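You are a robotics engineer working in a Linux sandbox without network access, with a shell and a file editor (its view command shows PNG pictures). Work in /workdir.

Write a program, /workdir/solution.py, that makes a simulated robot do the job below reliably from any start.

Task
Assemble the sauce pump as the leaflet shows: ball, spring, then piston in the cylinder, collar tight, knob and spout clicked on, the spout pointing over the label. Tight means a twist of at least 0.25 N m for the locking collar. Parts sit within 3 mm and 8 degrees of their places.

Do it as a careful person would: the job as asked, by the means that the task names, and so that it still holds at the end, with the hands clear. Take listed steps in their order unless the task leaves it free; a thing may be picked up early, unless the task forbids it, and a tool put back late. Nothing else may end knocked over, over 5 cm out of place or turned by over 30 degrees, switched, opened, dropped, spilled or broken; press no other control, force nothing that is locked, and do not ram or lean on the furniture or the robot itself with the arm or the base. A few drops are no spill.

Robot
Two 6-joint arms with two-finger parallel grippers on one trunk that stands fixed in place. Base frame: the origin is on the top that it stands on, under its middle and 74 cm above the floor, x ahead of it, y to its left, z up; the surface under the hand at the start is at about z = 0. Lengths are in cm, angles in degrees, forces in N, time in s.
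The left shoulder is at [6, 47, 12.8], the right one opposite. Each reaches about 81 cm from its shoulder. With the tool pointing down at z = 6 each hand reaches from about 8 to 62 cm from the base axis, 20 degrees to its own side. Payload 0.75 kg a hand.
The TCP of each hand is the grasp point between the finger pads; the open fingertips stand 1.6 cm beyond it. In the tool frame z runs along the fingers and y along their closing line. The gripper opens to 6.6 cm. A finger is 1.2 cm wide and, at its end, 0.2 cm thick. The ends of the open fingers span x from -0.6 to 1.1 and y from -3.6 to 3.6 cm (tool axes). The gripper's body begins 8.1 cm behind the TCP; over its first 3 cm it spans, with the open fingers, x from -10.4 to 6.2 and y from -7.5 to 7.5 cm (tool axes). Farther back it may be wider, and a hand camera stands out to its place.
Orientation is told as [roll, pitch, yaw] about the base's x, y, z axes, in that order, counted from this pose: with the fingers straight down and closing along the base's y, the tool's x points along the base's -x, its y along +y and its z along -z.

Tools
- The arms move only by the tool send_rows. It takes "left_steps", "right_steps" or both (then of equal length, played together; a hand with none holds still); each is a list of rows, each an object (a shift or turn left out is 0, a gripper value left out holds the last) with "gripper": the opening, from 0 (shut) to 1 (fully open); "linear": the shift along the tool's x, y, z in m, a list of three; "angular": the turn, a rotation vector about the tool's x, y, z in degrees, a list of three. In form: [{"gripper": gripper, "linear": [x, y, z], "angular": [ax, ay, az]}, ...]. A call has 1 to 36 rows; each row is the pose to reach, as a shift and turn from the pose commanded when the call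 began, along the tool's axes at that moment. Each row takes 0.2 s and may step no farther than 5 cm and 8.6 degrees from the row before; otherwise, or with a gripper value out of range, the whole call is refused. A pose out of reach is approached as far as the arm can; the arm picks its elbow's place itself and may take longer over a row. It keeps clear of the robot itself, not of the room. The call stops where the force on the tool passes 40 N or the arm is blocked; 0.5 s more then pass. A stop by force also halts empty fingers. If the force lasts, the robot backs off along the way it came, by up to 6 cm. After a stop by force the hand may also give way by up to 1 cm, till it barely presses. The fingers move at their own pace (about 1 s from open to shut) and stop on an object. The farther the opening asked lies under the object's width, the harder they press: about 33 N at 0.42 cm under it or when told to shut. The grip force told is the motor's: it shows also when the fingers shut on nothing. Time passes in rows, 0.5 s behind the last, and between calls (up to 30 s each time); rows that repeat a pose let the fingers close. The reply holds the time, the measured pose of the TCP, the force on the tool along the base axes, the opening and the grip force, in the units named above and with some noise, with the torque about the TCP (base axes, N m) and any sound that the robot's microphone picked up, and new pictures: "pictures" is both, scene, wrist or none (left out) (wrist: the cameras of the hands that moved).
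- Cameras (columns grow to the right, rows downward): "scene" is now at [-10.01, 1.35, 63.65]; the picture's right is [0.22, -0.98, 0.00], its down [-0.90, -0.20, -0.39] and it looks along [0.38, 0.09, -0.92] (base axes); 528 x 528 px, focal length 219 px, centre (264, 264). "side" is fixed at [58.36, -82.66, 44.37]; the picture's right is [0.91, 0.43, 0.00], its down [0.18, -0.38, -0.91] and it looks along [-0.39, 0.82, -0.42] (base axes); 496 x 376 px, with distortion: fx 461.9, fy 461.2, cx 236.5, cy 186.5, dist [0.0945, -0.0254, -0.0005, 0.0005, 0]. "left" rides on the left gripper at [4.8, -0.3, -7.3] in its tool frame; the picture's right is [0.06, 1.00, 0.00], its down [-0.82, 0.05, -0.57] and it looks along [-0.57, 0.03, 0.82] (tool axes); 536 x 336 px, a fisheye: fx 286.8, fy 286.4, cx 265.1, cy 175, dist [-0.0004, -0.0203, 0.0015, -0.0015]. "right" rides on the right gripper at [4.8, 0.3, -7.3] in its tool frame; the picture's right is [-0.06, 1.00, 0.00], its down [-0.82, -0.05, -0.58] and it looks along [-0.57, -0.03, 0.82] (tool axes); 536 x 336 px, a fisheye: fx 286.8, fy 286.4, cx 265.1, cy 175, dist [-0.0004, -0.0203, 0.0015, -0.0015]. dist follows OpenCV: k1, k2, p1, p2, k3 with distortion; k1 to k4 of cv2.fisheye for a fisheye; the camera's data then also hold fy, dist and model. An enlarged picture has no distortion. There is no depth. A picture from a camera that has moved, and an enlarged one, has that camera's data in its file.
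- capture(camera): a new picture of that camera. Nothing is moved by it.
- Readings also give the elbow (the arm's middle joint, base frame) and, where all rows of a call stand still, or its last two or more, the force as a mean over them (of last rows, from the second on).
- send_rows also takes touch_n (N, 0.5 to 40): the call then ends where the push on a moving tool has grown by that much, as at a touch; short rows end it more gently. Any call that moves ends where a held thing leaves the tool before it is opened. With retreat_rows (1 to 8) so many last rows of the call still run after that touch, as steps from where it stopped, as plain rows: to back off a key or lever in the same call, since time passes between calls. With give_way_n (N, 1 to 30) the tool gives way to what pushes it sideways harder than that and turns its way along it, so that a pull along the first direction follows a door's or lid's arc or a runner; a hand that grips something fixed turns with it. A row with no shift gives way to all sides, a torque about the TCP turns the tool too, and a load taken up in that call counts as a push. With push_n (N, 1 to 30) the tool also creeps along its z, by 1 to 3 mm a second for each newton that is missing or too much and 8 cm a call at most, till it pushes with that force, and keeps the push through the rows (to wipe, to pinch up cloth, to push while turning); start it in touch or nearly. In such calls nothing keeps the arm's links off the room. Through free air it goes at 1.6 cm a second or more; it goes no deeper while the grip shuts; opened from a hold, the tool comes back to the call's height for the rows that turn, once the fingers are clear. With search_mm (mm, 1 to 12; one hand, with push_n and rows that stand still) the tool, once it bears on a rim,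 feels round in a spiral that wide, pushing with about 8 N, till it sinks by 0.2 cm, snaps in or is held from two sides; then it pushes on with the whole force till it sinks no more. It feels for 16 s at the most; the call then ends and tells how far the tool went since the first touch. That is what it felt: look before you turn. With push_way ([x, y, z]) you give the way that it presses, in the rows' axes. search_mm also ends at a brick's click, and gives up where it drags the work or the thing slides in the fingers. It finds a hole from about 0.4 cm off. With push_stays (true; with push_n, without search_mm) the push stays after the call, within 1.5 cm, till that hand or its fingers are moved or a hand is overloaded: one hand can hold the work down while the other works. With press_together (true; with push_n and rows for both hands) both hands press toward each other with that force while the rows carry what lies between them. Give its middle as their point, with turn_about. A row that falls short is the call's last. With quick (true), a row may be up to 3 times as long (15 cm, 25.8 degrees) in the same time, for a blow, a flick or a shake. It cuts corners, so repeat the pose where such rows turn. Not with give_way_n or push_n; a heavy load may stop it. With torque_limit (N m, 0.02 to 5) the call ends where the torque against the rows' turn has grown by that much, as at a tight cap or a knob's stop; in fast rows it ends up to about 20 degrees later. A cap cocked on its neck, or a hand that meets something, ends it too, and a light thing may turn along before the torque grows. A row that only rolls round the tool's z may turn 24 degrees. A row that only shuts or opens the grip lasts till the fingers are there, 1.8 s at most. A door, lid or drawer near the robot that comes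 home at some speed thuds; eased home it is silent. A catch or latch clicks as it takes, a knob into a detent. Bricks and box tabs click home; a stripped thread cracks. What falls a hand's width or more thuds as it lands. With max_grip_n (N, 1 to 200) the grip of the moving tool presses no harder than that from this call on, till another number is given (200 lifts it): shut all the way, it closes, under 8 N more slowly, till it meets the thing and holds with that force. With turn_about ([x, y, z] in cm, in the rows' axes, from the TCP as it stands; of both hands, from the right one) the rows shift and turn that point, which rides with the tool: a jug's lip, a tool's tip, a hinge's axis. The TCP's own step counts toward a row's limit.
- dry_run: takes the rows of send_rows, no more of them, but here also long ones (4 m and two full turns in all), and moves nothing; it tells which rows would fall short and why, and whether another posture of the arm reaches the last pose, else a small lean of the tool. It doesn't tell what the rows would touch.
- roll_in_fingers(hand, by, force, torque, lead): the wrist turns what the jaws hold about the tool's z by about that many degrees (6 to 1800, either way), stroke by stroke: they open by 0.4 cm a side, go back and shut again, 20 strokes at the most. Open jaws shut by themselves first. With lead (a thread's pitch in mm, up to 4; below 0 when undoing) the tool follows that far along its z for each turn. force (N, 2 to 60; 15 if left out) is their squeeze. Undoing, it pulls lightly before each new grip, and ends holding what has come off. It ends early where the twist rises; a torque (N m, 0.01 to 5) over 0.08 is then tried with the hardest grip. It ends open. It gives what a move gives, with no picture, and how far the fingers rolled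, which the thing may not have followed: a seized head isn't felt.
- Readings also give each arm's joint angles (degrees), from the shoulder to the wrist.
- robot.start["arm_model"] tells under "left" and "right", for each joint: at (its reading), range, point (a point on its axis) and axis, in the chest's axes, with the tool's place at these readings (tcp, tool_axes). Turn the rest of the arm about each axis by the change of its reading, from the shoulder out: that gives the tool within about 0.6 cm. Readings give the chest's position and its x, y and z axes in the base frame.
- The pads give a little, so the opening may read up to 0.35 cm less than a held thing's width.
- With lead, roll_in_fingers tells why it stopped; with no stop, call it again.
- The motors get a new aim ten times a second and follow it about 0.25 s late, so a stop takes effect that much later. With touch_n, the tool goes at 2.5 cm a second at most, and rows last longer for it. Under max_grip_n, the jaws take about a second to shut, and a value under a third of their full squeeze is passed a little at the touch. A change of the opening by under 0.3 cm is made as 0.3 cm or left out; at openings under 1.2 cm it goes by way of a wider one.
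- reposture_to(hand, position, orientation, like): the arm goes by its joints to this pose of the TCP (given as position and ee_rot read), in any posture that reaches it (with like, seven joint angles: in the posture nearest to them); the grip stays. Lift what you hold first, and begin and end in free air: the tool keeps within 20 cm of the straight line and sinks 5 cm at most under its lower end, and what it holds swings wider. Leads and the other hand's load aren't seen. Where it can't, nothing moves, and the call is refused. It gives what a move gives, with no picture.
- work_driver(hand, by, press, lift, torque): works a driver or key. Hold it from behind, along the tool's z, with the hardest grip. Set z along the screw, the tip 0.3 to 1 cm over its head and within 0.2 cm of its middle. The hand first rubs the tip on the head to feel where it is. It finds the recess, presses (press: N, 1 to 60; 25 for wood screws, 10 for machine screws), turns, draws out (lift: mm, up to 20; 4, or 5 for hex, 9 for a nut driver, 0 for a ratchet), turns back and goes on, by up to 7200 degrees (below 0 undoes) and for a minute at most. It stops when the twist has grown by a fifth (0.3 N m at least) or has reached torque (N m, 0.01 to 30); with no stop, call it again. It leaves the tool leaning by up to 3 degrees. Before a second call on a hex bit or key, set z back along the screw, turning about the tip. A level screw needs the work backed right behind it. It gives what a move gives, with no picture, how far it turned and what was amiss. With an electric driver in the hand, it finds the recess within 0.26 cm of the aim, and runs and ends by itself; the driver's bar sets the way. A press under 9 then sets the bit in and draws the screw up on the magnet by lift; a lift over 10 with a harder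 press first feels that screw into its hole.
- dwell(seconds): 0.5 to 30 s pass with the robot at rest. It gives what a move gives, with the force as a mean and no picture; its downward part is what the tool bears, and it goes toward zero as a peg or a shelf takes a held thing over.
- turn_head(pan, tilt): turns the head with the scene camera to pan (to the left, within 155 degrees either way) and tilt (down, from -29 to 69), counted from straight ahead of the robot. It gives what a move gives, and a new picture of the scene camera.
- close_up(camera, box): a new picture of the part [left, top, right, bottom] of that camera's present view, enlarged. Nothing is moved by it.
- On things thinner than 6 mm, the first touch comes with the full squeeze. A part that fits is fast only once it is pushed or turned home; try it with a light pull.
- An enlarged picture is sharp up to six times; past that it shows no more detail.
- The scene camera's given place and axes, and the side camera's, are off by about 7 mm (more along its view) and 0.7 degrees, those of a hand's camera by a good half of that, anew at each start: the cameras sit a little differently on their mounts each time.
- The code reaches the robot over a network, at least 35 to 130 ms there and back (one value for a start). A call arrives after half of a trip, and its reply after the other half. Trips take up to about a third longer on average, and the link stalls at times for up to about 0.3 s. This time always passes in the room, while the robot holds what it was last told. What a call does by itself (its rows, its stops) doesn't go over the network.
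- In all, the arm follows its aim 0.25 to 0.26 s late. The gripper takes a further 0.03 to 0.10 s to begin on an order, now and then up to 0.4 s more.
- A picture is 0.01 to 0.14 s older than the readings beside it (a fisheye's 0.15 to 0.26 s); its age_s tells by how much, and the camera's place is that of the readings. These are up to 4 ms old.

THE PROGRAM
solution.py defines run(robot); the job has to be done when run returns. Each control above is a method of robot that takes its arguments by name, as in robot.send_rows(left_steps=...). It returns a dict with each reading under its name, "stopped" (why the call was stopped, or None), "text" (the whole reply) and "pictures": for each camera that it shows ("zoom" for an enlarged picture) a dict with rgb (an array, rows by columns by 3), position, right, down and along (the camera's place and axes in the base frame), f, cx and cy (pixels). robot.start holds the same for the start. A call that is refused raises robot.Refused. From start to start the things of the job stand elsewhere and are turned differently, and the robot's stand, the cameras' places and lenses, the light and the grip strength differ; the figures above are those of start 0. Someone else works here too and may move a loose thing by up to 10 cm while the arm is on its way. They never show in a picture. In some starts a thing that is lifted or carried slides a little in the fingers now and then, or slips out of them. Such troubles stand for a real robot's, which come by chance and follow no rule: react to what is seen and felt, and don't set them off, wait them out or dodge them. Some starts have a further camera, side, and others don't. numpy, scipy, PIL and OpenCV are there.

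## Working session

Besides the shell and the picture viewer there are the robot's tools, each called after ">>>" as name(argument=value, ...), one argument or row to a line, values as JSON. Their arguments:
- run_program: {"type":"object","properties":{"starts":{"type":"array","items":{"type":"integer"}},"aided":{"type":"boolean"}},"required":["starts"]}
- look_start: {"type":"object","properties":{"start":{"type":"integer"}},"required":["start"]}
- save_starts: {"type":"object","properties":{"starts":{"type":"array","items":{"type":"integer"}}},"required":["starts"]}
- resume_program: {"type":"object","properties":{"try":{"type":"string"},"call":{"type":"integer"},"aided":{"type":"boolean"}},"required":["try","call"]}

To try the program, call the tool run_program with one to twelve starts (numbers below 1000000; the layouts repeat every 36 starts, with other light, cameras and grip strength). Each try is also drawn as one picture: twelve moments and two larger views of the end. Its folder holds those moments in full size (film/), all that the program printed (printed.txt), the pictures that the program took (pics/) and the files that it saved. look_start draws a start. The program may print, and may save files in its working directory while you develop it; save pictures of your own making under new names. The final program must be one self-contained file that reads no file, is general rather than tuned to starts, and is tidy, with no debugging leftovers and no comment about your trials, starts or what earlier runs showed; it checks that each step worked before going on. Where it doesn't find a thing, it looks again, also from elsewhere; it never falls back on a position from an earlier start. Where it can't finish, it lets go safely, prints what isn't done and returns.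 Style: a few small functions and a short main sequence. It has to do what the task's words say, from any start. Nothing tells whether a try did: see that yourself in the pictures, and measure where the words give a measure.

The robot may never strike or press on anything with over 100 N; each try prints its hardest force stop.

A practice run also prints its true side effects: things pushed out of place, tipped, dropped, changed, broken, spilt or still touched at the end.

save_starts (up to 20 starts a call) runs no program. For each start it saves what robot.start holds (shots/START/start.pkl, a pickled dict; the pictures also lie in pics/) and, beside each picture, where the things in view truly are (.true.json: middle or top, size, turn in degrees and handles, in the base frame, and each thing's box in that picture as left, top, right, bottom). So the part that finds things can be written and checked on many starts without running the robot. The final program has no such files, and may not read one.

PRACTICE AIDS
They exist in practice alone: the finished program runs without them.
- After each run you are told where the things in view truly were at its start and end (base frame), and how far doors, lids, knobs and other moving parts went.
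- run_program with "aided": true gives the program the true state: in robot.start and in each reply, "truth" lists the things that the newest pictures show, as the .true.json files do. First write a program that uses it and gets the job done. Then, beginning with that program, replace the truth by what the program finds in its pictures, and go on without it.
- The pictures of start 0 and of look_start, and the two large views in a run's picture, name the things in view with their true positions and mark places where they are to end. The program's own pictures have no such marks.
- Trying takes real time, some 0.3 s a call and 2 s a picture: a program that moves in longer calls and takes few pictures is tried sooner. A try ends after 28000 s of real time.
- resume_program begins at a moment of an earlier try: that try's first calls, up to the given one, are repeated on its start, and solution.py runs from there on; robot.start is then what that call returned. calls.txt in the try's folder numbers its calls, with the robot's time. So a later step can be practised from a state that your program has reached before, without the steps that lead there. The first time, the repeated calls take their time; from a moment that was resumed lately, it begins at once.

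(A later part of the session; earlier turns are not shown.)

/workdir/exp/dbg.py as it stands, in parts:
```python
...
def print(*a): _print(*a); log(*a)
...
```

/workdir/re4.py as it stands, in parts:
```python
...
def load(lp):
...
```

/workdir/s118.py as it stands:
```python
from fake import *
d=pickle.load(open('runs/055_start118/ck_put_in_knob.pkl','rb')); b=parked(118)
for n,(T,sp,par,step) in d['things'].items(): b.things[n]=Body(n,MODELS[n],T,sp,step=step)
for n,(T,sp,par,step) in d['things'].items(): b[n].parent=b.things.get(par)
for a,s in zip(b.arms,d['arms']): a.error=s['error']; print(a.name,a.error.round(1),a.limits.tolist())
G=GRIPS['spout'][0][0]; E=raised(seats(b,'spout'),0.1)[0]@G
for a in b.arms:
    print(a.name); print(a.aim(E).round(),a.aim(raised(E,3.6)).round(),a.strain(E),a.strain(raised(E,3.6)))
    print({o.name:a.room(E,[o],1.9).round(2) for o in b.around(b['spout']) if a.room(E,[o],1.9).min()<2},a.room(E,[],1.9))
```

```bash
cd /workdir && cat src/30_arm.py && cat fake.py && OMP_NUM_THREADS=1 python s118.py
```

```text
# ---------------------------------------------------------------- the arms


class Trouble(Exception):
    """A step did not go as planned."""


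def camera_pose(picture):
    u, _, vt = np.linalg.svd(np.column_stack([picture["right"], picture["down"], picture["along"]]))
    return frame(picture["position"], u @ vt)


def enlarged(robot, camera, wide, P):
    """A new picture of the camera with the field `wide`, enlarged as far as the points P allow."""
    uv = np.clip(wide.project(P), 0, wide.size)
    half = max(np.ptp(uv, axis=0).max() / 2 + 5, 45)
    if 2 * half > 0.9 * wide.size.min():
        return robot.capture(camera=camera)["pictures"][camera]
    middle = np.clip((uv.min(0) + uv.max(0)) / 2, half, wide.size - half)
    return robot.close_up(camera=camera, box=[int(v) for v in (*middle - half, *middle + half)])["pictures"]["zoom"]


def balls(xs, ys, zs, radius):
    return np.array([(*p, radius) for p in itertools.product(xs, ys, zs)])


BULK = np.vstack([balls((-1.5, 1.5), np.linspace(-6, 6, 7), [-9.6], 1.7), balls([4.8], [0], (-7.6, -9.5), 1.6),
                  balls((-8.2, -5.2), (-1.2, 1.2), (-10.4, -13.5), 2.4), balls([0], [0], (-12, -16, -20), 4)])


def carried(T, P):
    """The points P as carried by each of the poses T."""
    return P[:, :3] @ T[:, :3, :3].transpose(0, 2, 1) + T[:, None, :3, 3]


def hand_balls(opening):
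    """Balls (x, y, z, radius) that fill out the hand, in the tool's frame."""
    one = np.vstack([balls(np.linspace(a + r, b - r, n), [opening / 2 + r], [z], r) for z, a, b, r, n in (
        (1.5, -0.3, 0.7, 0.1, 3), (0.8, -0.6, 1.1, 0.25, 3), (0, -0.9, 1.4, 0.45, 3), (-1.2, -1.4, 2, 0.75, 3),
        (-2.8, -2, 2.6, 1.15, 3), (-4.6, -2.6, 2.6, 1.3, 3), (-6.6, -2.8, 2.8, 1.6, 2))])
    return np.vstack([one, one * [1, -1, 1, 1], BULK])


class Arm:
    """One arm.  Joints: waist, upper arm from the vertical, elbow, and the wrist's roll, pitch and roll.

    The true hand lies off the read one.  `error` holds what the pictures have taught about that: the joints'
    offsets, their sag under gravity, a shift of the shoulder, and offsets that only hold near the present posture.
    """
    SLACK = np.array([0.3, 0.65, 0.75, 0.25, 0.45, 0.3])
    LOCAL = np.array([0.15, 0.25, 0.3, 0.6, 0.6, 0.5])

    def __init__(self, robot, name):
        self.robot, self.name, self.side = robot, name, 1 if name == "left" else -1
        model = robot.start["arm_model"][name]
        corners = np.array([model["point"][i] for i in (1, 3, 5)] + [model["tcp"]])
        self.shoulder, self.links = corners[0] + robot.start["chest position"], np.linalg.norm(np.diff(corners, axis=0), axis=1)
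        self.limits = np.array([sorted((-75 * self.side, 63 * self.side)), (-46, 79), (21, 158), (-125, 125), (18, 123), (-171, 171)])
        self.base = Body("base", [drum(11, 11.5)], frame(self.shoulder * [1, 1, 0]))
        self.error, self.cover = np.zeros(19), np.diag(np.r_[1, 1, 1, 2.5, 2.5, 2.5, 0.7, 0.7, 0.7, 0.7, 1.3, 1.3, 0.6, self.LOCAL] ** 2)
        self.hand, self.load, self.lag, self.q = Body("hand", [], np.eye(4), step=0.15), None, np.zeros(6), None
        self.held_width, self.opening, self.ready = 0.0, 0.0, False
        self.note(robot.start)
        self.lens = robot.start["pictures"][name]
        self.mount, self.lens_shift = inv(self.read) @ camera_pose(self.lens), np.zeros(3)

    # Kinematics, for one pose or for many.

    def chain(self, q):
        """The poses of the elbow, the wrist and the tool."""
        q = np.moveaxis(q, -1, 0)
        elbow = frame(self.shoulder) @ about(2, q[0]) @ about(1, q[1]) @ frame(self.links[0] * UP)
        wrist = elbow @ about(1, q[2]) @ frame(self.links[1] * UP)
        return elbow, wrist, wrist @ about(2, q[3]) @ about(1, q[4]) @ about(2, q[5]) @ frame(self.links[2] * UP)

    def joints(self, T):
        a, b, c = self.links
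        x, y, z = np.moveaxis(T[..., :3, 3] - c * T[..., :3, 2] - self.shoulder, -1, 0)
        d = np.sqrt(x * x + y * y + z * z)
        waist, lift, bend = np.degrees([np.arctan2(y, x), np.arccos(z / d) - np.arccos(np.clip((d * d + a * a - b * b) / (2 * a * d), -1, 1)),
                                        np.arccos(np.clip((d * d - a * a - b * b) / (2 * a * b), -1, 1))])
        R = about(1, -lift - bend) @ about(2, -waist) @ T
        wrist = np.degrees([np.arctan2(R[..., 1, 2], R[..., 0, 2]), np.arccos(np.clip(R[..., 2, 2], -1, 1)), np.arctan2(R[..., 2, 1], -R[..., 2, 0])])
        return np.stack([waist, lift, bend, *wrist], -1)

    @staticmethod
    def weights(q):
        """How hard gravity pulls at each joint, in units of its own."""
        lift, fore, roll, pitch = np.radians([q[..., 1], q[..., 1] + q[..., 2], q[..., 3], q[..., 4]])
        return np.stack([0 * lift, np.sin(lift) + 0.6 * np.sin(fore), np.sin(fore), -np.sin(fore) * np.sin(roll) * np.sin(pitch),
                         np.sin(fore) * np.cos(roll) * np.cos(pitch) + np.cos(fore) * np.sin(pitch), 0 * lift], -1)

    def offsets(self, q, error):
        return error[:6] + error[13:] + self.weights(q) * np.r_[0, error[6:10], 0]

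    def true(self, q, error=None):
        """Where the hand truly is at these readings."""
        error = self.error if error is None else error
        return frame(error[10:13]) @ self.chain(q + self.offsets(q, error))[2]

    def aim(self, T):
        """The readings at which the hand truly is at T."""
        q = self.joints(frame(-self.error[10:13]) @ T)
        return q - self.offsets(q - self.offsets(q, self.error), self.error)

    def strain(self, T):
        """How near T takes the joints to their limits; infinite where it is out of reach."""
        q = self.aim(T)
        room = np.minimum(q - self.limits[:, 0], self.limits[:, 1] - q)
        return np.where(room.min(-1) > 0, np.sum(3 * np.exp(-np.abs(room) / [2, 5, 10, 25, 6, 25]), -1), np.inf)

    def room(self, T, things, opening=None, loaded=False, floor=0.0):
        """The least gap between the arm, with the hand at each of the poses T, and the table, its own base or the things."""
        filling = hand_balls(self.width if opening is None else opening)
        if loaded and self.load:
            P = apply(self.load.local, self.load.hull())
            filling = np.vstack([filling, np.c_[P, np.zeros(len(P))]])
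        elbow, wrist = (link[:, None, :3, 3] for link in self.chain(self.joints(T))[:2])
        P = np.concatenate([carried(T, filling), elbow + np.linspace(0, 0.85, 6)[:, None] * (wrist - elbow)], 1).reshape(-1, 3)
        gap = np.min([P[:, 2] - floor] + [body.gap(P) for body in (*things, self.base) if body is not self.load], 0)
        return (gap.reshape(len(T), -1) - np.r_[filling[:, 3], np.full(6, 4)]).min(1)

    def bulk(self):
        """The arm as something that stands in the way."""
        joints = apply(inv(self.hand.T), [self.shoulder] + [T[:3, 3] for T in self.chain(self.q)[:2]])
        return Body("arm", [*fingers(self.width), PALM, Tube(joints, 4.5)], np.eye(4), parent=self.hand)

    # Learning from pictures.

    def slopes(self):
        T = self.true(self.q)
        return np.column_stack([offset(T, self.true(self.q, self.error + 0.01 * e)) / 0.01 for e in np.eye(len(self.error))])

    def doubt(self):
        J = self.slopes()
        return J @ self.cover @ J.T + spread(0.003, 0.003)

    def learn(self, cover):
        """Takes over the hand's fitted pose, which is known to within `cover`."""
        before = self.doubt()
        gain = self.cover @ self.slopes().T @ np.linalg.inv(before)
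        self.cover = self.cover - gain @ (before - cover) @ gain.T
        for _ in range(3):
            self.error = self.error + gain @ offset(self.true(self.q), self.hand.T)
        self.hand.T = self.true(self.q)

    def wide(self):
        """The camera's whole field, to foresee what a picture would show."""
        return View(self.lens, self.hand, frame(self.lens_shift) @ self.mount)

    def view(self, P):
        """A new picture of the hand's camera that takes in the points P."""
        picture = enlarged(self.robot, self.name, self.wide(), P)
        camera, R = camera_pose(picture), self.read[:3, :3]
        self.place(frame(camera[:3, 3] - R @ self.mount[:3, 3], R))
        return View(picture, self.hand, frame(self.lens_shift) @ inv(self.read) @ camera)

    # Moving.

    def place(self, read):
        q = self.joints(read)
        if self.q is not None:
            moved = np.abs(q - self.q)
            keep = np.r_[np.ones(13), np.exp(-(moved + 0.4 * moved[:5].max()) / 40)]
            self.error = keep * self.error
            self.cover = self.cover * np.outer(keep, keep) + np.diag(np.r_[np.zeros(13), self.LOCAL ** 2] * (1 - keep ** 2))
        self.read, self.q = read, q
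        self.hand.T = self.true(q)

    def note(self, reply):
        R = Rotation.from_euler("xyz", reply[self.name + "_ee_rot"], degrees=True).as_matrix() @ TOOL_DOWN
        self.width, self.borne = reply[self.name + "_width"], reply[self.name + "_ft_force"][2]
        if self.load:
            heard = str(reply.get("heard"))
            self.load.snapped = "snap" in heard or self.load.snapped and "pop" not in heard
        self.hand.solids = fingers(self.width)
        self.place(frame(reply[self.name + "_position"], R))
        return reply

    def rows(self, rows, **options):
        try:
            return self.note(self.robot.send_rows(**{self.name + "_steps": rows}, **options))
        except self.robot.Refused as refusal:
            raise Trouble(f"the {self.name} arm refused to move: {refusal}") from None

    def send(self, path):
        """Sends the joints along `path`.  Friction holds each of them till its command leads it by half its slack."""
        lag, steps = self.lag, [np.eye(4)]
        for before, q in zip([self.q, *path], path):
            half = (self.SLACK + np.abs(self.weights(q)) * [0, 1.3, 0, 0, 0, 0]) / 2
            lag = np.where(np.abs(q - before) > 0.08, np.sign(q - before) * half, lag)
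            steps += list(between(steps[-1], inv(self.read) @ self.chain(q + lag - self.lag)[2], 4.8, 8.4))
        reply = self.rows([{"linear": (T[:3, 3] / 100).tolist(), "angular": turn_of(T[:3, :3]).tolist()} for T in steps[1:]])
        self.lag = np.clip(lag + 0.55 * (path[-1] - self.q), -half, half)
        return reply

    def follow(self, path):
        while len(path):
            stopped = self.send(path[:14])["stopped"]
            if stopped:
                raise Trouble(f"the {self.name} arm was stopped: {stopped}")
            path = path[14:]

    def line(self, T):
        """The joints' path for a straight move of the hand."""
        path = self.aim(between(self.hand.T, T, 1.5, 4))
        if np.any(path < self.limits[:, 0] - 3) or np.any(path > self.limits[:, 1] + 3):
            raise Trouble(f"the {self.name} arm does not reach that far")
        return path

    def move(self, T, within=0.4, tries=3, tip=(0, 0, 0)):
        """Moves straight to T, and corrects till the point `tip` of the hand is that near its place."""
        for _ in range(tries):
            miss = apply(T, tip) - apply(self.hand.T, tip)
            if np.linalg.norm(miss * [1, 1, 0.5]) < within and np.linalg.norm(offset(self.hand.T, T)[3:]) < max(1.5, 3 * within):
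                return
            self.follow(self.line(T))

    def swing(self, *corners):
        """The joints' path through the corners, in steps that one row may take."""
        path = []
        for a, b in zip(corners, corners[1:]):
            count = int(np.abs(b - a) @ [1.9, 1.9, 1.5, 0.9, 0.9, 0.7] / 6.5) + 1
            path += [a + (b - a) * (k + 1) / count for k in range(count) if np.any(a != b)]

    def travel(self, T, things, within):
        """Goes to T by the joints, lifting the arm on the way as far as the things call for."""
        goal, lift = self.aim(T), np.array([0, -9.0, 0, 0, 0, 0])
        lifts = [np.outer(pair, lift) for pair in sorted(itertools.product(range(6), repeat=2), key=lambda pair: sum(pair) + 0.5 * max(pair))]
        detours = np.random.default_rng(0).normal(2 * lift, 12, (300, 2, 6))
        for clearance, (up, down) in (*itertools.product((3, 1.5), lifts), *itertools.product((1.5,), detours)):
            path = self.swing(self.q, *np.clip([self.q + up, goal + down], *(self.limits + [-3, 3]).T), goal)
            poses = self.true(np.vstack([self.q, path]))
            room, places = self.room(poses, things, loaded=True), poses[:, :3, 3]
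            need = np.minimum(*[room[end] + 0.3 * np.linalg.norm(places - places[end], axis=1) for end in (0, -1)])
            if np.all(room > np.minimum(need, clearance) - 0.3):
                self.follow(path)
                return self.move(T, within)
        raise Trouble(f"the {self.name} arm finds no free way")

    def grip(self, opening, force=200):
        self.rows([{"gripper": float(np.clip(opening / 6.6, 0, 1))}], max_grip_n=force)
        return self.width

    def press(self, force, count=8, **options):
        """Pushes straight down, with some newtons more than `force`."""
        return self.rows([{"linear": [0, 0, 0]}] * count, push_n=force, push_way=(-self.hand.T[2, :3]).tolist(), **options)

    def roll(self, by, step, **options):
        """Rolls the hand about its own axis."""
        return self.rows([{"angular": [0, 0, a]} for a in np.linspace(0, by, int(abs(by) / step) + 2)[1:]], **options)
# offline stand-in for the robot: serves a saved mosaic, for testing survey() and the planners
from dev import *
import dev, tr, time
HALF=dict(stand=4.25,jar=4.3,lid=1.55,cylinder=5.4,ball=0.8,spring=2.4,piston=3.9,collar=1.4,knob=1.35,leaflet=13.2)
class Fake:
    Refused=RuntimeError
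    def __init__(s,start,d=None): s.start=pickle.load(open(f'/workdir/shots/{start%36}/start.pkl','rb')); s.d=d; s.k=0
    def dec(s,p): return dict(p,rgb=cv2.imdecode(p['rgb'],1))
    def turn_head(s,**k): return dict(pictures=dict(scene=s.dec(s.d['scene'])))
    def close_up(s,**k): s.k+=1; return dict(pictures=dict(zoom=s.dec(s.d['tiles'][(s.k-1)%8])))
def parked(start,d=None):
    b=Bench(Fake(start,d))
    for a in b.arms: a.place(a.chain(np.array([25.0*a.side,-10,95,0,95,0]))[2])
    return b
def truths(s): return {NAMES[k]:t for k,t in tr.truth(s%36).items() if k in NAMES}
def true_bench(s):
    b=parked(s); odd=pickle.load(open('/workdir/odd.pkl','rb')) if os.path.exists('/workdir/odd.pkl') else {}
    for n,t in truths(s).items():
        c=np.array(t['centre'],float)
        if n=='spout': R=turn(z=t['yaw']+180)@turn(y=-t['tilt']); T=frame(c-R@[0,-2.9,3.25],R); T=odd.get(s%36,raised(T,-apply(T,thing(n).hull())[:,2].min()))
        else: T=frame(c*[1,1,0]+(2*UP if n=='ball' else 0),turn(z=t['yaw']))
        b.things[n]=thing(n,T)
        if n=='ball': b.things['rack']=thing('rack',frame(c*[1,1,0]+[0,0.5,0],turn(z=-90)))
    return b
left [ 1.   0.1  0.1 -1.7  0.2  4.  -0.   0.3 -0.1 -0.1 -1.6  1.2  0.2 -0.   0.   0.   0.   0.   0. ] [[-75, 63], [-46, 79], [21, 158], [-125, 125], [18, 123], [-171, 171]]
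right [ 0.1 -0.5  0.1  1.1  1.4  0.7  0.2  0.1  0.   0.2 -0.3  0.8  0.1  0.   0.1  0.1  0.1  0.1  0. ] [[-63, 75], [-46, 79], [21, 158], [-125, 125], [18, 123], [-171, 171]]
left
[[-83.  70.  -0.   2. 110. 136.]
 [-85.  70.  -0.   9. 102. 136.]
 [-87.  70.  -0.  16.  95. 135.]] [[-83.  68.  -0.   2. 112. 136.]
 [-85.  67.  -0.   9. 105. 137.]
 [-87.  67.  -0.  16.  98. 136.]] [inf inf inf] [inf inf inf]
{'knob': array([1.39, 2.  , 2.58])} [14.81 14.75 14.71]
right
[[ 75.   3. 101.  -1.  75. -63.]
 [ 81.   6.  97. -10.  80. -55.]
 [ 86.  11.  95. -17.  86. -50.]] [[ 75.   2.  95.  -1.  82. -63.]
 [ 81.   5.  92. -10.  87. -56.]
 [ 86.   9.  89. -17.  93. -52.]] [inf inf inf] [inf inf inf]
{'knob': array([1.39, 2.  , 2.58])} [14.81 14.75 14.71]
```

```bash
cd /workdir && OMP_NUM_THREADS=1 python -c "
import pickle
d=pickle.load(open('shots/10/start.pkl','rb'))
for s in ('left','right'):
    m=d['arm_model'][s]; print(s,m['at'],m['range'])
"; OMP_NUM_THREADS=1 timeout 560 python feas.py
```

```text
left [51.3, 14.0, 0.0, 72.69, 0.01, 94.07, 51.3] [[-175.0, 175.0], [-104.0, 70.0], [0.0, 0.0], [2.0, 178.0], [-175.0, 175.0], [-105.0, 126.0], [-175.0, 175.0]]
right [50.56, 9.52, 0.0, 74.33, 0.01, 96.85, 50.45] [[-175.0, 175.0], [-104.0, 70.0], [0.0, 0.0], [2.0, 178.0], [-175.0, 175.0], [-105.0, 126.0], [-175.0, 175.0]]
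{'jar': [22, 22, 22, 22], 'lid': [312], 'cylinder': [456, 336], 'ball': [360], 'spring': [456, 432], 'piston': [456, 432], 'collar': [360, 432], 'knob': [360, 432], 'spout': [3, 508, 162, 272, 255, 18, 24]}
 0 st[ 37. -12.] shift[0. 0.]  | spo r30w2t3t>l12w2t13h>(0,0) 9s
 1 st[29. -4.] shift[0. 0.]  | spo r36w2t23t>l13w2t3h>(0,0) 10s
 2 st[19. -5.] shift[6. 0.]  | spo r33w1t7t>l13w2t23h>(0,0) 10s
 3 st[27. -7.] shift[0. 0.]  | spo r31w1t22t>l12w2t13h>(0,0) 10s
 4 st[ 12. -26.] shift[ 3. -1.]  | spo r30w2t3t>l12w2t3h>(0,0) 9s
 5 st[22.  5.] shift[3. 1.]  | spo r22w1t47h>(0,1) 4s
 6 st[23. 10.] shift[0. 0.]  | spo r14w2t13h>(0,0) 4s
 7 st[20. -3.] shift[0. 0.]  | spo r33w1t7t>l12w2t13h>(0,0) 10s
 8 st[ 19. -10.] shift[0. 0.]  | 4s
 9 st[22. -1.] shift[0. 0.]  | spo r12w2t3h>(0,1) 5s
10 st[ 17. -20.] shift[0. 0.]  | jar r11w0t40s> lid l12w4t60s> spo l16w2t23h>(0,0) 4s
11 st[30. -7.] shift[0. 0.]  | spo r37w1t7t>l12w2t13h>(0,0) 10s
12 st[19. -4.] shift[0. 0.]  | spo r14w2t13h>(0,0) 4s
13 st[15.  1.] shift[7. 4.]  | spo r16w2t7h>(1,0) 6s
14 st[18. -8.] shift[0. 0.]  | spo r32w2t7t>l13w2t13h>(0,0) 10s
15 st[18. -1.] shift[3. 0.]  | spo r21w1t8h>(0,0) 6s
16 st[ 37. -11.] shift[0. 0.]  | spo r38w1t10t>l14w2t3h>(0,0) 10s
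17 st[35. -9.] shift[0. 0.]  | spo r39w1t36t>l12w2t3h>(0,0) 10s
18 st[15.  1.] shift[ 4. 12.] [lid 1] | spo r14w2t3h>(1,0) 5s
19 st[48.  2.] shift[-12.  10.] [knob 2] | spo r13w2t3h>(0,0) 6s
20 st[25. -6.] shift[0. 0.]  | spo r19w1t7h>(0,0) 5s
21 st[21. 31.] shift[  3. -16.] [jar 0] | spo r15w1t8h>(0,0) 4s
22 st[24. 12.] shift[0. 0.]  | spo r19w1t8h>(0,0) 4s
23 st[29.  9.] shift[0. 0.]  | spo r14w2t13h>(0,0) 4s
24 st[20. -3.] shift[0. 0.]  | spo r12w2t3h>(0,0) 5s
25 st[22.  8.] shift[0. 0.]  | spo r17w2t3h>(0,0) 4s
26 st[27. 12.] shift[0. 0.]  | spo r18w1t7h>(0,1) 4s
27 st[19. 26.] shift[ 1. -8.]  | spo r13w2t3h>(0,0) 4s
28 st[35. 10.] shift[0. 0.]  | spo r15w2t13h>(1,0) 4s
29 st[24. -0.] shift[0. 0.]  | spo r42w1t45t>l13w2t13h>(0,0) 12s
30 st[24. -2.] shift[0. 0.]  | spo r18w2t3h>(0,0) 5s
31 st[17. -7.] shift[6. 0.]  | spo r33w1t22t>l12w2t13h>(0,0) 9s
32 st[22. -7.] shift[0. 0.]  | spo r32w2t7t>l12w2t13h>(0,0) 9s
33 st[ 36. -12.] shift[0. 0.]  | spo r31w2t3t>l12w2t13h>(0,0) 9s
34 st[23.  2.] shift[0. 0.]  | spo r14w2t3h>(0,0) 4s
35 st[42.  9.] shift[-3.  3.]  | spo r15w2t13h>(0,0) 4s
```

```bash
cd /workdir && ls runs | tail -3; ls runs/055_start118 | grep -v -E "^(look|head)[0-9]" ; cat runs/0[45]*/printed.txt | grep -h "Trouble" | sed 's/[0-9.]\+/N/g' | sort | uniq -c | sort -rn | head -50; ls -d runs/0[45]* | wc -l
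```

```text
055_start123
055_start124
055_start125
calls.txt
ck_bring_near.pkl
ck_get_ready.pkl
ck_put_in_ball.pkl
ck_put_in_collar.pkl
ck_put_in_cylinder.pkl
ck_put_in_jar.pkl
ck_put_in_knob.pkl
ck_put_in_lid.pkl
ck_put_in_piston.pkl
ck_put_in_spout.pkl
ck_put_in_spring.pkl
ck_recover.pkl
ck_rest.pkl
ck_tighten.pkl
film
film.png
joints.pkl
log.txt
pics
printed.txt
round1023.pkl
round1061.pkl
round1110.pkl
round1175.pkl
round1221.pkl
round1266.pkl
round1307.pkl
round1369.pkl
round1412.pkl
round1455.pkl
round1499.pkl
round1561.pkl
round1615.pkl
round1662.pkl
round1713.pkl
round1769.pkl
round1820.pkl
round1915.pkl
round1963.pkl
round2015.pkl
round2069.pkl
round757.pkl
round806.pkl
round857.pkl
round913.pkl
round983.pkl
solution.py
     12 Trouble: the spring or the cylinder is not to be seenN
     10 Trouble: the piston or the cylinder is not to be seenN
     10 Trouble: no hand gets at the spoutN
      8 Trouble: the lid is not where it wasN
      8 Trouble: the jar is not where it wasN
      8 Trouble: the fingers missed the lidN
      7 Trouble: the label is not to be seenN
      6 Trouble: the spout is not where it wasN
      6 Trouble: the spout does not sit rightN
      6 Trouble: no grip suits the spoutN
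      5 Trouble: the spout or the lid is not to be seenN
      5 Trouble: the spout is not to be foundN
      5 Trouble: the right arm was stopped: stopped in row N (right hand): the held thing left the tool; the commanded pose is now the measured oneN
      5 Trouble: the lid or the jar is not to be seenN
      5 Trouble: the left arm was stopped: stopped in row N (left hand): the held thing left the tool; the commanded pose is now the measured oneN
      5 Trouble: the cylinder sits badly in the fingersN
      4 Trouble: the knob is not where it wasN
      4 Trouble: the cylinder is not where it wasN
      3 Trouble: the spout sits badly in the fingersN
      3 Trouble: the spout has missed its portN
      3 Trouble: the piston is not where it wasN
      3 Trouble: the collar is not where it wasN
      2 Trouble: the stand is not where it wasN
      2 Trouble: the left arm was stopped: stopped in row N (left hand): the force on the tool passed its limit at N N (the readings are from after the stop); the commanded pose is now the measured oneN
      1 Trouble: the spring sits badly in the fingersN
      1 Trouble: the right arm does not reach that farN
      1 Trouble: the lid does not sit rightN
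      1 Trouble: the left arm does not reach that farN
      1 Trouble: the jar does not go inN
131
```

```bash
cd /workdir && cat src/45_survey.py && cat exp/dbg.py
```

```text
# ---------------------------------------------------------------- surveying the table


def overview(bench):
    """The head camera's view of the table, put together from enlarged parts."""
    bench.rest()
    if bench.head is None:
        picture = bench.robot.turn_head(pan=0, tilt=60)["pictures"]["scene"]
        bench.head = Body("head", [], camera_pose(picture))
        bench.scene = View(picture, bench.head, np.eye(4))
    tiles = [[bench.robot.close_up(camera="scene", box=[int(bench.scene.size[0] // 4 * k) for k in (c, r, c + 1, r + 1)])["pictures"]["zoom"]
              for c in range(4)] for r in (1, 2)]
    picture = dict(tiles[0][0], rgb=np.vstack([np.hstack([tile["rgb"] for tile in row]) for row in tiles]))
    return View(picture, bench.head, np.eye(4))


def leans(body):
    """Whether the loose thing was found in a pose in which it does not rest on the bare table."""
    return body.parent is None and body.spread[3, 3] > 1


def touches(body, others, within):
    return min(other.gap(apply(body.T, body.hull())).min() for other in others) < within


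def locate(bench, finder, name, effort):
    """The thing as the finder sees it: where it was last, else anywhere.  A loose lid is tried both ways round.

    With an effort of 0 it is sought upright, with 1 also lying, and with 2 in any pose.
    """
    known = bench.things.get(name)
    last = known.T if known else bench["rack"].T @ frame(DIMPLE) if name == "ball" and "rack" in bench.things else None
    best = thing(name) if last is None else finder.rate(name, last, known.spread if known and leans(known) else spread([0.4, 0.4, 0.04], [0.3, 0.3, 2]))
    tilts = LOOKS[name][1][:None if effort else 1] + (None,) * (effort > 1 and name in SMALL)
    for tilt in () if best.score > 0.8 * SURE else tilts:
        if best.score < SURE + 0.15 * (name == "spout"):
            found = finder.find(name, tilt, known.p[2] if known and known.parent else 0)
            odds = 1 if tilt is not None else 1.2 if touches(found, finder.known, 1.5) else 1.8
            best = found if found.score > odds * best.score else best
    if name == "lid" and known not in bench.pump():
        best = max(best, finder.rate(name, best.T @ about(2, 180), ON_TABLE), key=lambda body: body.score)
    return best


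def settle(bench, found):
    """Takes over where a thing was found.  A part of the pump takes the whole pump along."""
    known = bench.things.setdefault(found.name, found)
    if known in bench.pump():
        shift = offset(known.T, found.T)
        yaw = wrap(yaw_of(found.T) - yaw_of(known.T), 360 if known.name == "lid" else 180)
        if found.score > SURE and np.hypot(*shift[:2]) < 12 and (np.hypot(*shift[:2]) > 1 or abs(yaw) > 4):
            bench["stand"].T = nudged(bench["stand"].T, [*shift[:2], 0, 0, 0, yaw])
    else:
        known.T, known.spread, known.score = found.T, found.spread if leans(found) else ON_TABLE, found.score


def take_stock(bench, view, rounds):
    """Locates things in the head's view, in rounds that each accept a least score.  What is not seen is taken to be where it was."""
    finder, top = Finder(view, bench.fixtures + [arm.bulk() for arm in bench.arms]), bench.fitted[:3][-1]
    for phantom in bench.phantoms[1:]:
        finder.fade(phantom, LOOKS[phantom.name][:1], 0.5)
    wanted = {top, *LOOKS.keys() - [body.name for body in bench.pump()]} - {arm.load.name for arm in bench.arms if arm.load}
    for names, least in rounds:
        for name in filter(wanted.__contains__, names):
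            found = locate(bench, finder, name, 2 if least == LIKELY else 0)
            if found.score > least:
                wanted.remove(name)
                settle(bench, found)
                for body in bench.pump() if name == top else [bench[name]]:
                    finder.explain(body)


def level_head(bench, view):
    """Corrects the head camera's pose, so that the things found so far stand flat on the table."""
    things, bench.head.spread = list(bench.things.values()), spread(0.9, 0.7)
    for body in things:
        body.spread = spread([1, 1, 0.04], [0.2, 0.2, 2])
    fit([view], things)
    for body in things:
        body.spread = ON_TABLE
    bench.head.spread = None


def survey(bench):
    """Finds the pump and all loose things with the head camera."""
    first, view = bench.head is None, overview(bench)
    large = [(["leaflet"], LIKELY), (LARGE, SURE), (LARGE, LIKELY)]
    if first:
        take_stock(bench, view, large)
    if first and bench.things:
        level_head(bench, view)
    take_stock(bench, view, large + [(ROUND, SURE), (SMALL[::-1], LIKELY)])


def seek(bench, name):
    """Looks for a thing with the hands' cameras: behind what hides the table from the head, then all over it."""
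    behind = [body.p * [1, 1, 0] + 10 * unit((body.p - bench.head.p) * [1, 1, 0]) for body in bench.around() if body.name in ("stand", "jar")]
    for site in behind + [np.array([x, y, 0.0]) for y in (-40, -15, 15, 40) for x in (18, 45)]:
        arm = approach(bench, [arm for arm in bench.arms if not arm.load], site, slanted(0, 15, 30), 30)
        if arm:
            view = arm.view(site + 20 * AXES)
            found = locate(bench, Finder(view, [*bench.around(), arm.hand]), name, 2 if bench.failures > 1 else 1)
            if found.score > SURE and (not leans(found) or look_all_round(bench, found)):
                return settle(bench, found)
    raise Trouble(f"the {name} is not to be found")


def look_all_round(bench, part):
    """Finds the pose of a thing that may lean or hang on another, by pictures from above and from four sides.  Returns whether it is there."""
    finders, others, fits = [], bench.around(part), []
    for sides in (slanted(0, 15), *[slanted(35, 45, azimuths=range(a - 30, a + 31, 15)) for a in range(0, 360, 90)]):
        arm = approach(bench, bench.arms, part.middle, sides)
        if arm:
            view = arm.view(part.middle + 11 * AXES)
            view.mount = Body("hand", arm.hand.solids, arm.hand.T, arm.doubt())
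            finders.append(Finder(view, [*others, view.mount]))
    if len(finders) < 2:
        return True
    views, mounts = [finder.view for finder in finders], [finder.view.mount.T for finder in finders]
    carved, middle = carve(finders, part), frame(apply(inv(part.T), part.middle))
    for T in (part.T, carved, carved @ middle @ about(0, 180) @ inv(middle), *[finders[0].find(part.name, tilt).T for tilt in LOOKS[part.name][1]]):
        body = thing(part.name, T)
        for view, mount in zip(views, mounts):
            view.mount.T = mount
        for tilt in (10, 6, 4):
            body.spread = spread(0.3, tilt)
            fit(views, [body], others)
        fits.append(body)
    best = max(fits, key=lambda body: body.match * min(2 * body.seen / max(other.seen + 1 for other in fits), 1) + 0.05 * (body is fits[0]))
    lowest = apply(best.T, part.hull())[:, 2].min()
    part.T, part.spread = raised(best.T, -lowest * (lowest < 0.5)), spread(0.3, 3)
    return best.match > 0.8 * FOUND.get(part.name, 0.35)


def examine(bench, name):
    """The thing.  If it is missing it is sought, and if it may not lie flat it is looked at closely."""
    if name not in bench.things:
        survey(bench)
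    if name not in bench.things:
        seek(bench, name)
    part = bench[name]
    doubtful = bench.failures or touches(part, bench.around(part), 0.5) if name == "spout" else name in GUESSES and bench.failures > 1
    if (leans(part) or doubtful and part.parent is None) and not look_all_round(bench, part):
        bench.forget(part)
        seek(bench, name)
    return bench[name]

import pickle, time, os, sys, traceback
np.set_printoptions(precision=2,suppress=True,linewidth=200)
TN={'sauce pump stand':'stand','sauce jar':'jar','pump lid':'lid','pump cylinder':'cylinder','valve ball':'ball','pump spring':'spring','pump piston':'piston','locking collar':'collar','plunger knob':'knob','pump spout':'spout','leaflet':'leaflet'}
LOG=open('log.txt','w'); _print=print
def log(*a): _print(*a,file=LOG,flush=True)
def print(*a): _print(*a); log(*a)
class Spy:
    def __init__(s,robot): s.r=robot; s.start=robot.start; s.Refused=robot.Refused; s.truth={}; s.n=0; s.pics=0; s.eat(robot.start); s.last=robot.start
    def eat(s,r):
        for t in r.get('truth') or []:
            if t['name'] in TN: s.truth[TN[t['name']]]=t
    def __getattr__(s,k):
        f=getattr(s.r,k)
        def g(**kw):
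            r=f(**kw); s.n+=1; s.pics+=len(r.get('pictures') or {})
            if r.get('pictures'): s.eat(r)
            if 'clock' in r: s.last=r
            odd={a:b for a,b in r.items() if not(a.startswith(('left','right','chest','head')) or a in('text','clock','truth','pictures','arm_model','taken') or 'times;' in a or a.startswith(('stops so','stopped in'))) and b is not None}
            if odd: log('   !',s.n,k,str(odd).replace('; the commanded pose is now the measured one',''))
            return r
        return g
HALF=dict(leaflet=13.2,stand=4.25,jar=4.3,lid=1.55,cylinder=5.4,ball=0.8,spring=2.4,piston=3.9,collar=1.4,knob=1.35)
def centre(b): return apply(b.T,(0,-2.9,3.25) if b.name=='spout' else (0,0,HALF.get(b.name,0)))
LOOKED=[]
_look=look; _fit=fit; LAST={}
def fit(views,bodies,others=(),reach=0.6,moved=0):
    r=_fit(views,bodies,others,reach,moved)
    LAST['fit']=(views,bodies,[v.trace(b,[*bodies,*others])[1] for v in views[:1] for b in bodies] if views[0].rgb.shape[1]<1200 else []); return r
def look(bench,arm,*groups,**kw):
    h0=arm.hand.T.copy(); t0=time.process_time(); bodies=[b for g in groups for b in g]
    pre=strip(bench,False); pre['hands']={a.name:(a.hand.T.copy(),a.width,a.hand.spread) for a in bench.arms}; LAST.clear(); hs=arm.doubt()
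    r=_look(bench,arm,*groups,**kw); k=len(LOOKED); LOOKED.append(1)
    if not LAST: log(' look',k,'nothing in view'); return r
    v=LAST['fit'][0][0]; pic=dict(v.picture); pic['rgb']=cv2.imencode('.jpg',v.rgb,[1,97])[1]
    pickle.dump(dict(pre=pre,arm=arm.name,pic=pic,local=v.local,doubt=hs,groups=[[b.name for b in g] for g in groups],truth=dict(bench.robot.truth),ok=bool(r),kw=kw),open(f'look{k:03d}.pkl','wb'))
    views,bs,U=LAST['fit']; im=views[0].rgb.copy()
    for j,uv in enumerate(U):
        for u in uv: cv2.circle(im,tuple(np.rint(u*16).astype(int).tolist()),8,[(255,0,255),(255,255,0),(0,255,255),(255,128,0)][j%4],-1,cv2.LINE_AA,4)
    cv2.imwrite(f'look{k:03d}.jpg',im[...,::-1],[1,85])
    if len(views)>1:
        v=views[1]; im=v.rgb.copy(); pic=dict(v.picture); pic['rgb']=cv2.imencode('.jpg',v.rgb,[1,97])[1]; pickle.dump(dict(pic=pic,head=bench.head.T,q=arm.q),open(f'head{k:03d}.pkl','wb'))
        for j,b in enumerate(bs):
            for u in v.trace(b,[*bs,*bench.near(arm,bs),arm.bulk()])[1]: cv2.circle(im,tuple(np.rint(u*16).astype(int).tolist()),8,[(255,0,255),(255,255,0),(0,255,255),(255,128,0)][j%4],-1,cv2.LINE_AA,4)
        cv2.imwrite(f'head{k:03d}.jpg',im[...,::-1],[1,85])
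    tr=bench.robot.truth
    log(f' look{k} #{bench.robot.n} {sys._getframe(1).f_code.co_name} {arm.name[0]} {"ok" if r else "FAIL"} hand{offset(h0,arm.hand.T)}',' '.join(f'{b.name}:{b.match:.2f}/{b.seen}'+(f'{centre(b)-tr[b.name]["centre"]}t{angle(b.T[:3,2],UP):.0f}/{tr[b.name]["tilt"]}' if b.name in tr else '') for b in bodies if b.seen))
    return r
def strip(bench,full=True):
    nm=lambda b: None if b is None else next((a.name for a in bench.arms if a.hand is b),b.name)
    d=dict(things={n:(b.local,b.spread,nm(b.parent),b.step) for n,b in bench.things.items()})
    if full: d.update(arms=[{k:(nm(v) if k=='load' else v) for k,v in a.__dict__.items() if k not in('robot','hand','reply','q','read','base','limits')} for a in bench.arms],start=START.get('s'),fitted=list(bench.fitted),head=bench.head and bench.head.T,scene=bench.scene and bench.scene.picture)
    return d
START={}
def restore(robot,path):
    d=pickle.load(open(path,'rb')); now=robot.start; robot.start=d['start']; START['s']=d['start']; bench=_Bench(robot)
    for n,(T,sp,par,step) in d['things'].items(): bench.things[n]=Body(n,MODELS[n],T,sp,step=step)
    look_up={**bench.things,**{a.name:a.hand for a in bench.arms},None:None}
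    for n,(T,sp,par,step) in d['things'].items(): bench[n].parent=look_up[par]
    for a,s in zip(bench.arms,d['arms']): a.__dict__.update({k:v for k,v in s.items() if k!='limits'}); a.load=look_up[s['load']]; a.q=None; a.note(now)
    bench.fitted=d.get('fitted') or ['stand']+[n for n in SEATS if n in bench.things and bench[n].parent]
    if d['head'] is not None: bench.head=Body('head',[],d['head']); bench.scene=View(d.get('scene') or robot.capture(camera='scene')['pictures']['scene'],bench.head,np.eye(4))
    return bench
_Bench=Bench
_send=Arm.send; _rows=Arm.rows
def rows(self,rows,**o):
    p0=self.hand.T.copy(); LAST['rows']=rows; r=_rows(self,rows,**o)
    if 'push_n' in o or 'torque_limit' in o or sys._getframe(1).f_code.co_name in('roll','grip'):
        log(f'    #{self.robot.n} {self.name[0]} {sys._getframe(1).f_code.co_name} {dict((k,v) for k,v in o.items() if k!="push_way")} moved{offset(p0,self.hand.T)} z{self.hand.p[2]:.2f} F{r[self.name+"_ft_force"]} Mz{r[self.name+"_ft_torque"][2]} w{self.width}')
    return r
Arm.rows=rows
JOINTS=[]
def torques(arm):
    r=arm.robot.last; F=np.array(r[arm.name+'_ft_force']); M=np.array(r[arm.name+'_ft_torque']); e,w,t=arm.chain(arm.q); ax=e[:3,1]; w4=w@about(2,arm.q[3])
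    return np.array([(np.cross((t[:3,3]-p)/100,F)+M)@a for p,a in ((arm.shoulder,UP),(arm.shoulder,ax),(e[:3,3],ax),(w[:3,3],w[:3,2]),(w[:3,3],w4[:3,1]),(t[:3,3],t[:3,2]))])
def send(self,path,**o):
    T=self.true(path[-1]); q0=self.q; read=self.read; r=_send(self,path,**o)
    JOINTS.append(dict(n=self.robot.n,arm=self.name,q0=q0,path=np.array(path),q=self.q,cmd=np.array([self.joints(read@frame(np.array(x['linear'])*100,turn(*x['angular']))) for x in LAST['rows']]),clock=r['clock'],load=self.load and self.load.name,who=sys._getframe(2).f_code.co_name))
    log(f'    #{self.robot.n} {self.name[0]} {sys._getframe(3).f_code.co_name}.{sys._getframe(2).f_code.co_name} rows{len(path)} miss{offset(T,self.hand.T)} p{self.hand.p} F{r[self.name+"_ft_force"]} w{self.width}')
    return r
Arm.send=send
_persist=persist; _plan=plan; _survey=survey; _pick=pick; _inspect=inspect; _shift=plan_shift; _run=run
def rel(bench,n):
    tr=bench.robot.truth
    return f'{n}{tr[n]["centre"]}y{tr[n]["yaw"]}t{tr[n]["tilt"]}' if n in tr else ''
DONE=[]
def persist(bench,step,*args):
    tag='_'.join([step.__name__,*args])
    if RESUME and tag in SKIP: return True
    def wrapped(b,*a):
        try: step(b,*a)
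        except Exception: log(traceback.format_exc(limit=-3)); raise
    r=_persist(bench,wrapped,*args); DONE.append(tag); d=strip(bench); d['done']=list(SKIP)+DONE
    pickle.dump(d,open(f'ck_{tag}.pkl','wb')); pickle.dump(JOINTS,open('joints.pkl','wb'))
    log('==',tag,r,'call',bench.robot.n,'pics',bench.robot.pics,'clock',bench.robot.last['clock'],'cpu',round(time.process_time()),*[rel(bench,n) for n in args])
    return r
def pick(bench,part,choice):
    c,arm,g,route,seq=choice
    if arm: log('  pick',part.name,arm.name,route,f'cost {c:.1f} w{g[1]} lean {angle((part.T@g[0])[:3,2],-UP):.0f}',arm.aim(part.T@g[0]).round())
    return _pick(bench,part,choice)
def survey(bench):
    _survey(bench); tr=bench.robot.truth
    log('  survey #',bench.robot.n,' '.join(f'{n}:{b.score:.2f}'+(f'{(centre(b)-tr[n]["centre"]).round(1)}' if n in tr else '') for n,b in bench.things.items() if not b.parent))
def inspect(bench,part,height):
    r='?'
    try: r=_inspect(bench,part,height)
    finally: log('  inspect',part.name,r,part.local[:3,3]-SEATS[part.name][1],round(yaw_of(part.local),1),rel(bench,part.name))
    return r
_into=look_into
def look_into(bench,part):
    r=_into(bench,part); v=LAST['fit'][0][0]; c=bench['cylinder']
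    log('  look_into',part.name,r,apply(inv(c.T),v.eye),[round(float(np.median(v.colours(v.project(apply(c.T,MODELS["cylinder"][0].ring(a,z,36)[0]))).mean(1)))) for a,z in((0.3,1.9),(0.95,2.4),(1.11,8.5))]); return r
def plan_shift(bench):
    r=_shift(bench); log('  shift',r[0],[b.name for b in r[1]],bench['stand'].p); return r
RESUME=None; SKIP=[]
def run(robot):
    global Bench
    robot=Spy(robot); START['s']=robot.start
    if RESUME:
        SKIP.extend(pickle.load(open(RESUME,'rb'))['done']); Bench=type('B',(),{'__new__':lambda c,r: restore(r,RESUME),'rest':_Bench.rest})
    try: _run(robot)
    except Exception: print(traceback.format_exc(limit=-4))
    robot.capture(camera='scene'); tr=robot.truth
    if 'stand' in tr:
        S=frame([*tr['stand']['centre'][:2],0],turn(z=tr['stand']['yaw'])); out=[]
        for n,c in dict(jar=(0,0,5.7),lid=(0,0,10.9),cylinder=(0,1.8,8.2),ball=(0,1.8,4),spring=(0,1.8,7.6),piston=(0,1.8,13.9),collar=(0,1.8,12.8),knob=(0,1.8,18.1),spout=(0,-6.5,13.5)).items():
            if n in tr:
                d=apply(inv(S),tr[n]['centre'])-c; y=wrap(tr[n]['yaw']-tr['stand']['yaw'],180 if n=='jar' else 360)*(n in('jar','lid','spout')); t=tr[n]['tilt']*(n!='ball')
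                if np.linalg.norm(d)>0.25 or abs(y)>3 or t>2: out.append(f'{n}{d.round(1)}y{y:.0f}t{t}')
        log('FINAL',*out)
_lar=look_all_round; _carve=carve
def carve(finders,body):
    LAST['finders']=finders; KEEP['f']=finders; KEEP['m']=[f.view.mount.T.copy() for f in finders]; return _carve(finders,body)
KEEP={}
def look_all_round(bench,part):
    KEEP.clear(); T0=part.T.copy(); pre=strip(bench,False); r=_lar(bench,part); tr=bench.robot.truth; n=bench.robot.n
    if KEEP:
        vs=[]
        for f,m in zip(KEEP['f'],KEEP['m']):
            pic=dict(f.view.picture); pic['rgb']=cv2.imencode('.jpg',f.view.rgb,[1,97])[1]; vs.append(dict(pic=pic,T=m,doubt=f.view.mount.spread,local=f.view.local,w=bench.arms[0].width))
        pickle.dump(dict(pre=pre,name=part.name,views=vs,truth=dict(tr)),open(f'round{n:03d}.pkl','wb'))
    log(f'  all_round #{n} {part.name} {r} views {len(KEEP.get("f",[]))}',f'{centre(part)-tr[part.name]["centre"]}t{angle(part.T[:3,2],UP):.0f}/{tr[part.name]["tilt"]}' if part.name in tr else '')
    return r
```

```bash
cd /workdir && grep -l "the stand is not where it was" runs/0*/printed.txt; for f in $(grep -l "the stand is not where it was" runs/0[45]*/printed.txt); do d=$(dirname $f); echo $d; grep -E "shift|survey|Trouble|FAIL" $d/log.txt | head -8 | cut -c1-260; done; grep -h "jar or the stand" runs/0*/printed.txt | wc -l
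```

```text
runs/034_start10/printed.txt
runs/045_start31/printed.txt
runs/052_start76/printed.txt
runs/045_start31
  survey # 16 leaflet:0.79 rack:0.66 jar:0.47[-0.6  0.6 -0. ] lid:0.74[-0.7  0.4 -0. ] stand:0.42[-0.3  0.7 -0. ] knob:0.76[-0.9  0.7 -0. ] collar:0.72[-0.6  0.9 -0. ] cylinder:0.83[ 0.2  0.8 -0. ] spring:0.53[-0.7  1.2 -0.2] piston:0.66[-0.2  0.8  0. ] ball:0
  shift [5.91 1.04 0.  ] [] [16.34 -6.02  0.01]
 look7 #48 close_on r FAIL hand[ 0.08  0.03 -0.01  0.    0.    0.  ] stand:0.26/256[ 4.35  9.19 -0.04]t0/0
    raise Trouble(f"the {part.name} is not where it was")
<run_path>.Trouble: the stand is not where it was
Trouble: the stand is not where it was.
  survey # 67 leaflet:0.66 rack:0.84 jar:0.58[-0.6  0.6 -0. ] lid:0.78[-0.7  0.5 -0. ] stand:0.42[-0.2  0.6 -0. ] knob:0.76[-0.9  0.7 -0. ] collar:0.71[-0.6  0.9 -0. ] cylinder:0.82[ 0.2  0.8 -0. ] spring:0.54[-0.7  1.2 -0.2] piston:0.22[ 1.9 -2.2  0. ] ball:0
  shift [9.96 8.36 0.  ] [] [ 11.74 -14.58   0.01]
runs/052_start76
  survey # 13 leaflet:0.74 rack:0.89 jar:0.52[-0.6  0.7 -0. ] lid:0.78[-0.5  0.7 -0. ] stand:0.49[-0.7  0.8 -0.1] knob:0.77[-0.4  0.7 -0.1] collar:0.74[-0.4  0.7  0. ] cylinder:0.80[-0.8  0.9 -0. ] spring:0.54[-0.6  0.7 -0.2] piston:0.75[-0.7  0.7 -0. ] ball:0
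  shift [ 4.23 -1.54  0.  ] [] [ 11.26 -25.17  -0.01]
 look6 #44 close_on r FAIL hand[ 0.07 -0.1   0.02  0.01  0.01 -0.  ] stand:0.21/286[ 3.97 -6.16 -0.06]t0/0
    raise Trouble(f"the {part.name} is not where it was")
<run_path>.Trouble: the stand is not where it was
Trouble: the stand is not where it was.
  survey # 62 leaflet:0.83 rack:0.90 jar:0.52[-0.6  0.7 -0. ] lid:0.78[-0.5  0.7 -0. ] stand:0.49[-0.6  0.9 -0.1] knob:0.77[-0.4  0.7 -0.1] collar:0.73[-0.4  0.7 -0. ] cylinder:0.79[-0.8  0.9 -0. ] spring:0.55[-0.6  0.7 -0.2] piston:0.75[-0.7  0.7 -0. ] ball:0
  shift [ 8.66 -5.    0.  ] [] [  6.74 -18.12  -0.01]
5
```

```bash
cd /workdir && for f in $(grep -l "jar or the stand" runs/0*/printed.txt); do d=$(dirname $f); echo $d; grep -E "shift|Trouble:|FAIL" $d/log.txt | head -6 | cut -c1-220; done; echo; for d in runs/0[345]*; do [ -f $d/log.txt ] && grep -H -B3 "is not where it was\"" $d/log.txt | grep FAIL | head -1 | sed 's/log.txt-//; s/hand\[[^]]*\]//' | cut -c1-170; done | head -50
```

```text
runs/013_start7
runs/034_start0
  shift [0. 0. 0.] [] [ 36.37 -12.86  -0.03]
 look10 #67 insert r FAIL hand[ 0.13  0.06 -0.03  0.   -0.   -0.  ] stand:0.85/86[-0.81 -0.87 -0.08]t0/0 jar:0.32/67[-0.5  -1.05 -0.35]t0/0
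<run_path>.Trouble: the jar or the stand is not to be seen
Trouble: the jar or the stand is not to be seen.
 look11 #88 insert r FAIL hand[ 0.12  0.03 -0.01  0.   -0.    0.  ] stand:0.88/84[-0.81 -0.87 -0.08]t0/0 jar:0.29/73[-0.53 -1.08 -0.48]t0/1
<run_path>.Trouble: the jar or the stand is not to be seen
runs/034_start9
  shift [0. 0. 0.] [] [22.22 -0.76  0.  ]
<run_path>.Trouble: the jar does not go in
Trouble: the jar does not go in.
<run_path>.Trouble: the jar does not go in
Trouble: the jar does not go in.
<run_path>.Trouble: the jar does not go in
grep: runs/013_start7/log.txt: No such file or directory
```

```bash
cd /workdir && for d in runs/0[345]*; do [ -f $d/log.txt ] && echo "$(basename $d) $(grep -m1 -E '^Trouble: the .* is not where it was' $d/printed.txt) $(grep -c 'shift \[' $d/log.txt) $(grep -m1 'shift \[' $d/log.txt | cut -c1-40)"; done | grep Trouble | head -70
```

```text
032_start6 Trouble: the spring is not where it was. 0 
034_start0 Trouble: the jar is not where it was. 1   shift [0. 0. 0.] [] [ 36.37 -12.86  -0
034_start1 Trouble: the spout is not where it was. 1   shift [0. 0. 0.] [] [29.2  -5.   -0.01
034_start10 Trouble: the stand is not where it was. 3   shift [-0. -6.  0.] [] [ 15.98 -19.71 
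034_start2 Trouble: the lid is not where it was. 2   shift [6. 0. 0.] [] [18.71 -4.46 -0.04
034_start5 Trouble: the knob is not where it was. 1   shift [0. 0. 0.] [] [22.06  3.93 -0.04
034_start8 Trouble: the spout is not where it was. 1   shift [0. 0. 0.] [] [18.23 -9.51  0.02
035_start0 Trouble: the jar is not where it was. 1   shift [0. 0. 0.] [] [ 36.53 -12.75  -0
036_start11 Trouble: the lid is not where it was. 1   shift [0. 0. 0.] [] [30.86 -7.3   0.01
036_start2 Trouble: the jar is not where it was. 2   shift [6. 0. 0.] [] [18.64 -4.58 -0.02
041_start3 Trouble: the jar is not where it was. 1   shift [0. 0. 0.] [] [28.01 -7.92  0.01
041_start6 Trouble: the lid is not where it was. 1   shift [0. 0. 0.] [] [23.03  9.81  0.  
044_start15 Trouble: the spout is not where it was. 1   shift [0. 0. 0.] [] [17.9  -1.33  0.  
044_start18 Trouble: the lid is not where it was. 3   shift [ 5.47 15.04  0.  ] ['lid'] [15.
045_start27 Trouble: the spout is not where it was. 2   shift [ 2.74 -7.52  0.  ] [] [18.18 25
045_start31 Trouble: the stand is not where it was. 3   shift [5.91 1.04 0.  ] [] [16.34 -6.02
045_start33 Trouble: the piston is not where it was. 1   shift [0. 0. 0.] [] [ 36.74 -11.78  -0
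045_start35 Trouble: the jar is not where it was. 2   shift [-2.25  3.9   0.  ] [] [41.3   8
048_start37 Trouble: the jar is not where it was. 1   shift [0. 0. 0.] [] [28.81 -3.83 -0.01
048_start41 Trouble: the cylinder is not where it was. 1   shift [0. 0. 0.] [] [21.36  5.01 -0.01
048_start43 Trouble: the lid is not where it was. 1   shift [0. 0. 0.] [] [20.21 -2.69 -0.  
049_start41 Trouble: the cylinder is not where it was. 0 
050_start41 Trouble: the lid is not where it was. 1   shift [0. 0. 0.] [] [21.44  4.88 -0.01
050_start63 Trouble: the jar is not where it was. 2   shift [ 2.74 -7.52  0.  ] [] [17.62 24
050_start69 Trouble: the piston is not where it was. 1   shift [0. 0. 0.] [] [ 36.82 -12.52  -0
052_start75 Trouble: the collar is not where it was. 1   shift [0. 0. 0.] [] [25.44 -7.03 -0.01
052_start76 Trouble: the stand is not where it was. 3   shift [ 4.23 -1.54  0.  ] [] [ 11.26 -
052_start77 Trouble: the spout is not where it was. 1   shift [0. 0. 0.] [] [20.86  4.42  0.  
052_start78 Trouble: the lid is not where it was. 1   shift [0. 0. 0.] [] [20.53 10.29 -0.01
053_start73 Trouble: the spout is not where it was. 1   shift [0. 0. 0.] [] [28.99 -4.75  0.01
053_start96 Trouble: the lid is not where it was. 1   shift [0. 0. 0.] [] [19.31 -4.08 -0.03
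053_start97 Trouble: the knob is not where it was. 1   shift [0. 0. 0.] [] [22.09  9.23  0.  
053_start98 Trouble: the collar is not where it was. 1   shift [0. 0. 0.] [] [27.58 11.09  0.  
054_start105 Trouble: the piston is not where it was. 1   shift [0. 0. 0.] [] [ 36.93 -12.59   0
054_start109 Trouble: the jar is not where it was. 1   shift [0. 0. 0.] [] [28.88 -4.27 -0.  
054_start110 Trouble: the knob is not where it was. 2   shift [6. 0. 0.] [] [18.26 -4.27  0.01
055_start115 Trouble: the knob is not where it was. 1   shift [0. 0. 0.] [] [19.38 -3.28 -0.01
055_start118 Trouble: the jar is not where it was. 1   shift [0. 0. 0.] [] [ 16.25 -19.08   0
055_start119 Trouble: the jar is not where it was. 1   shift [0. 0. 0.] [] [30.52 -7.19  0.01
055_start125 Trouble: the collar is not where it was. 1   shift [0. 0. 0.] [] [33.61 -9.48  0.01
```

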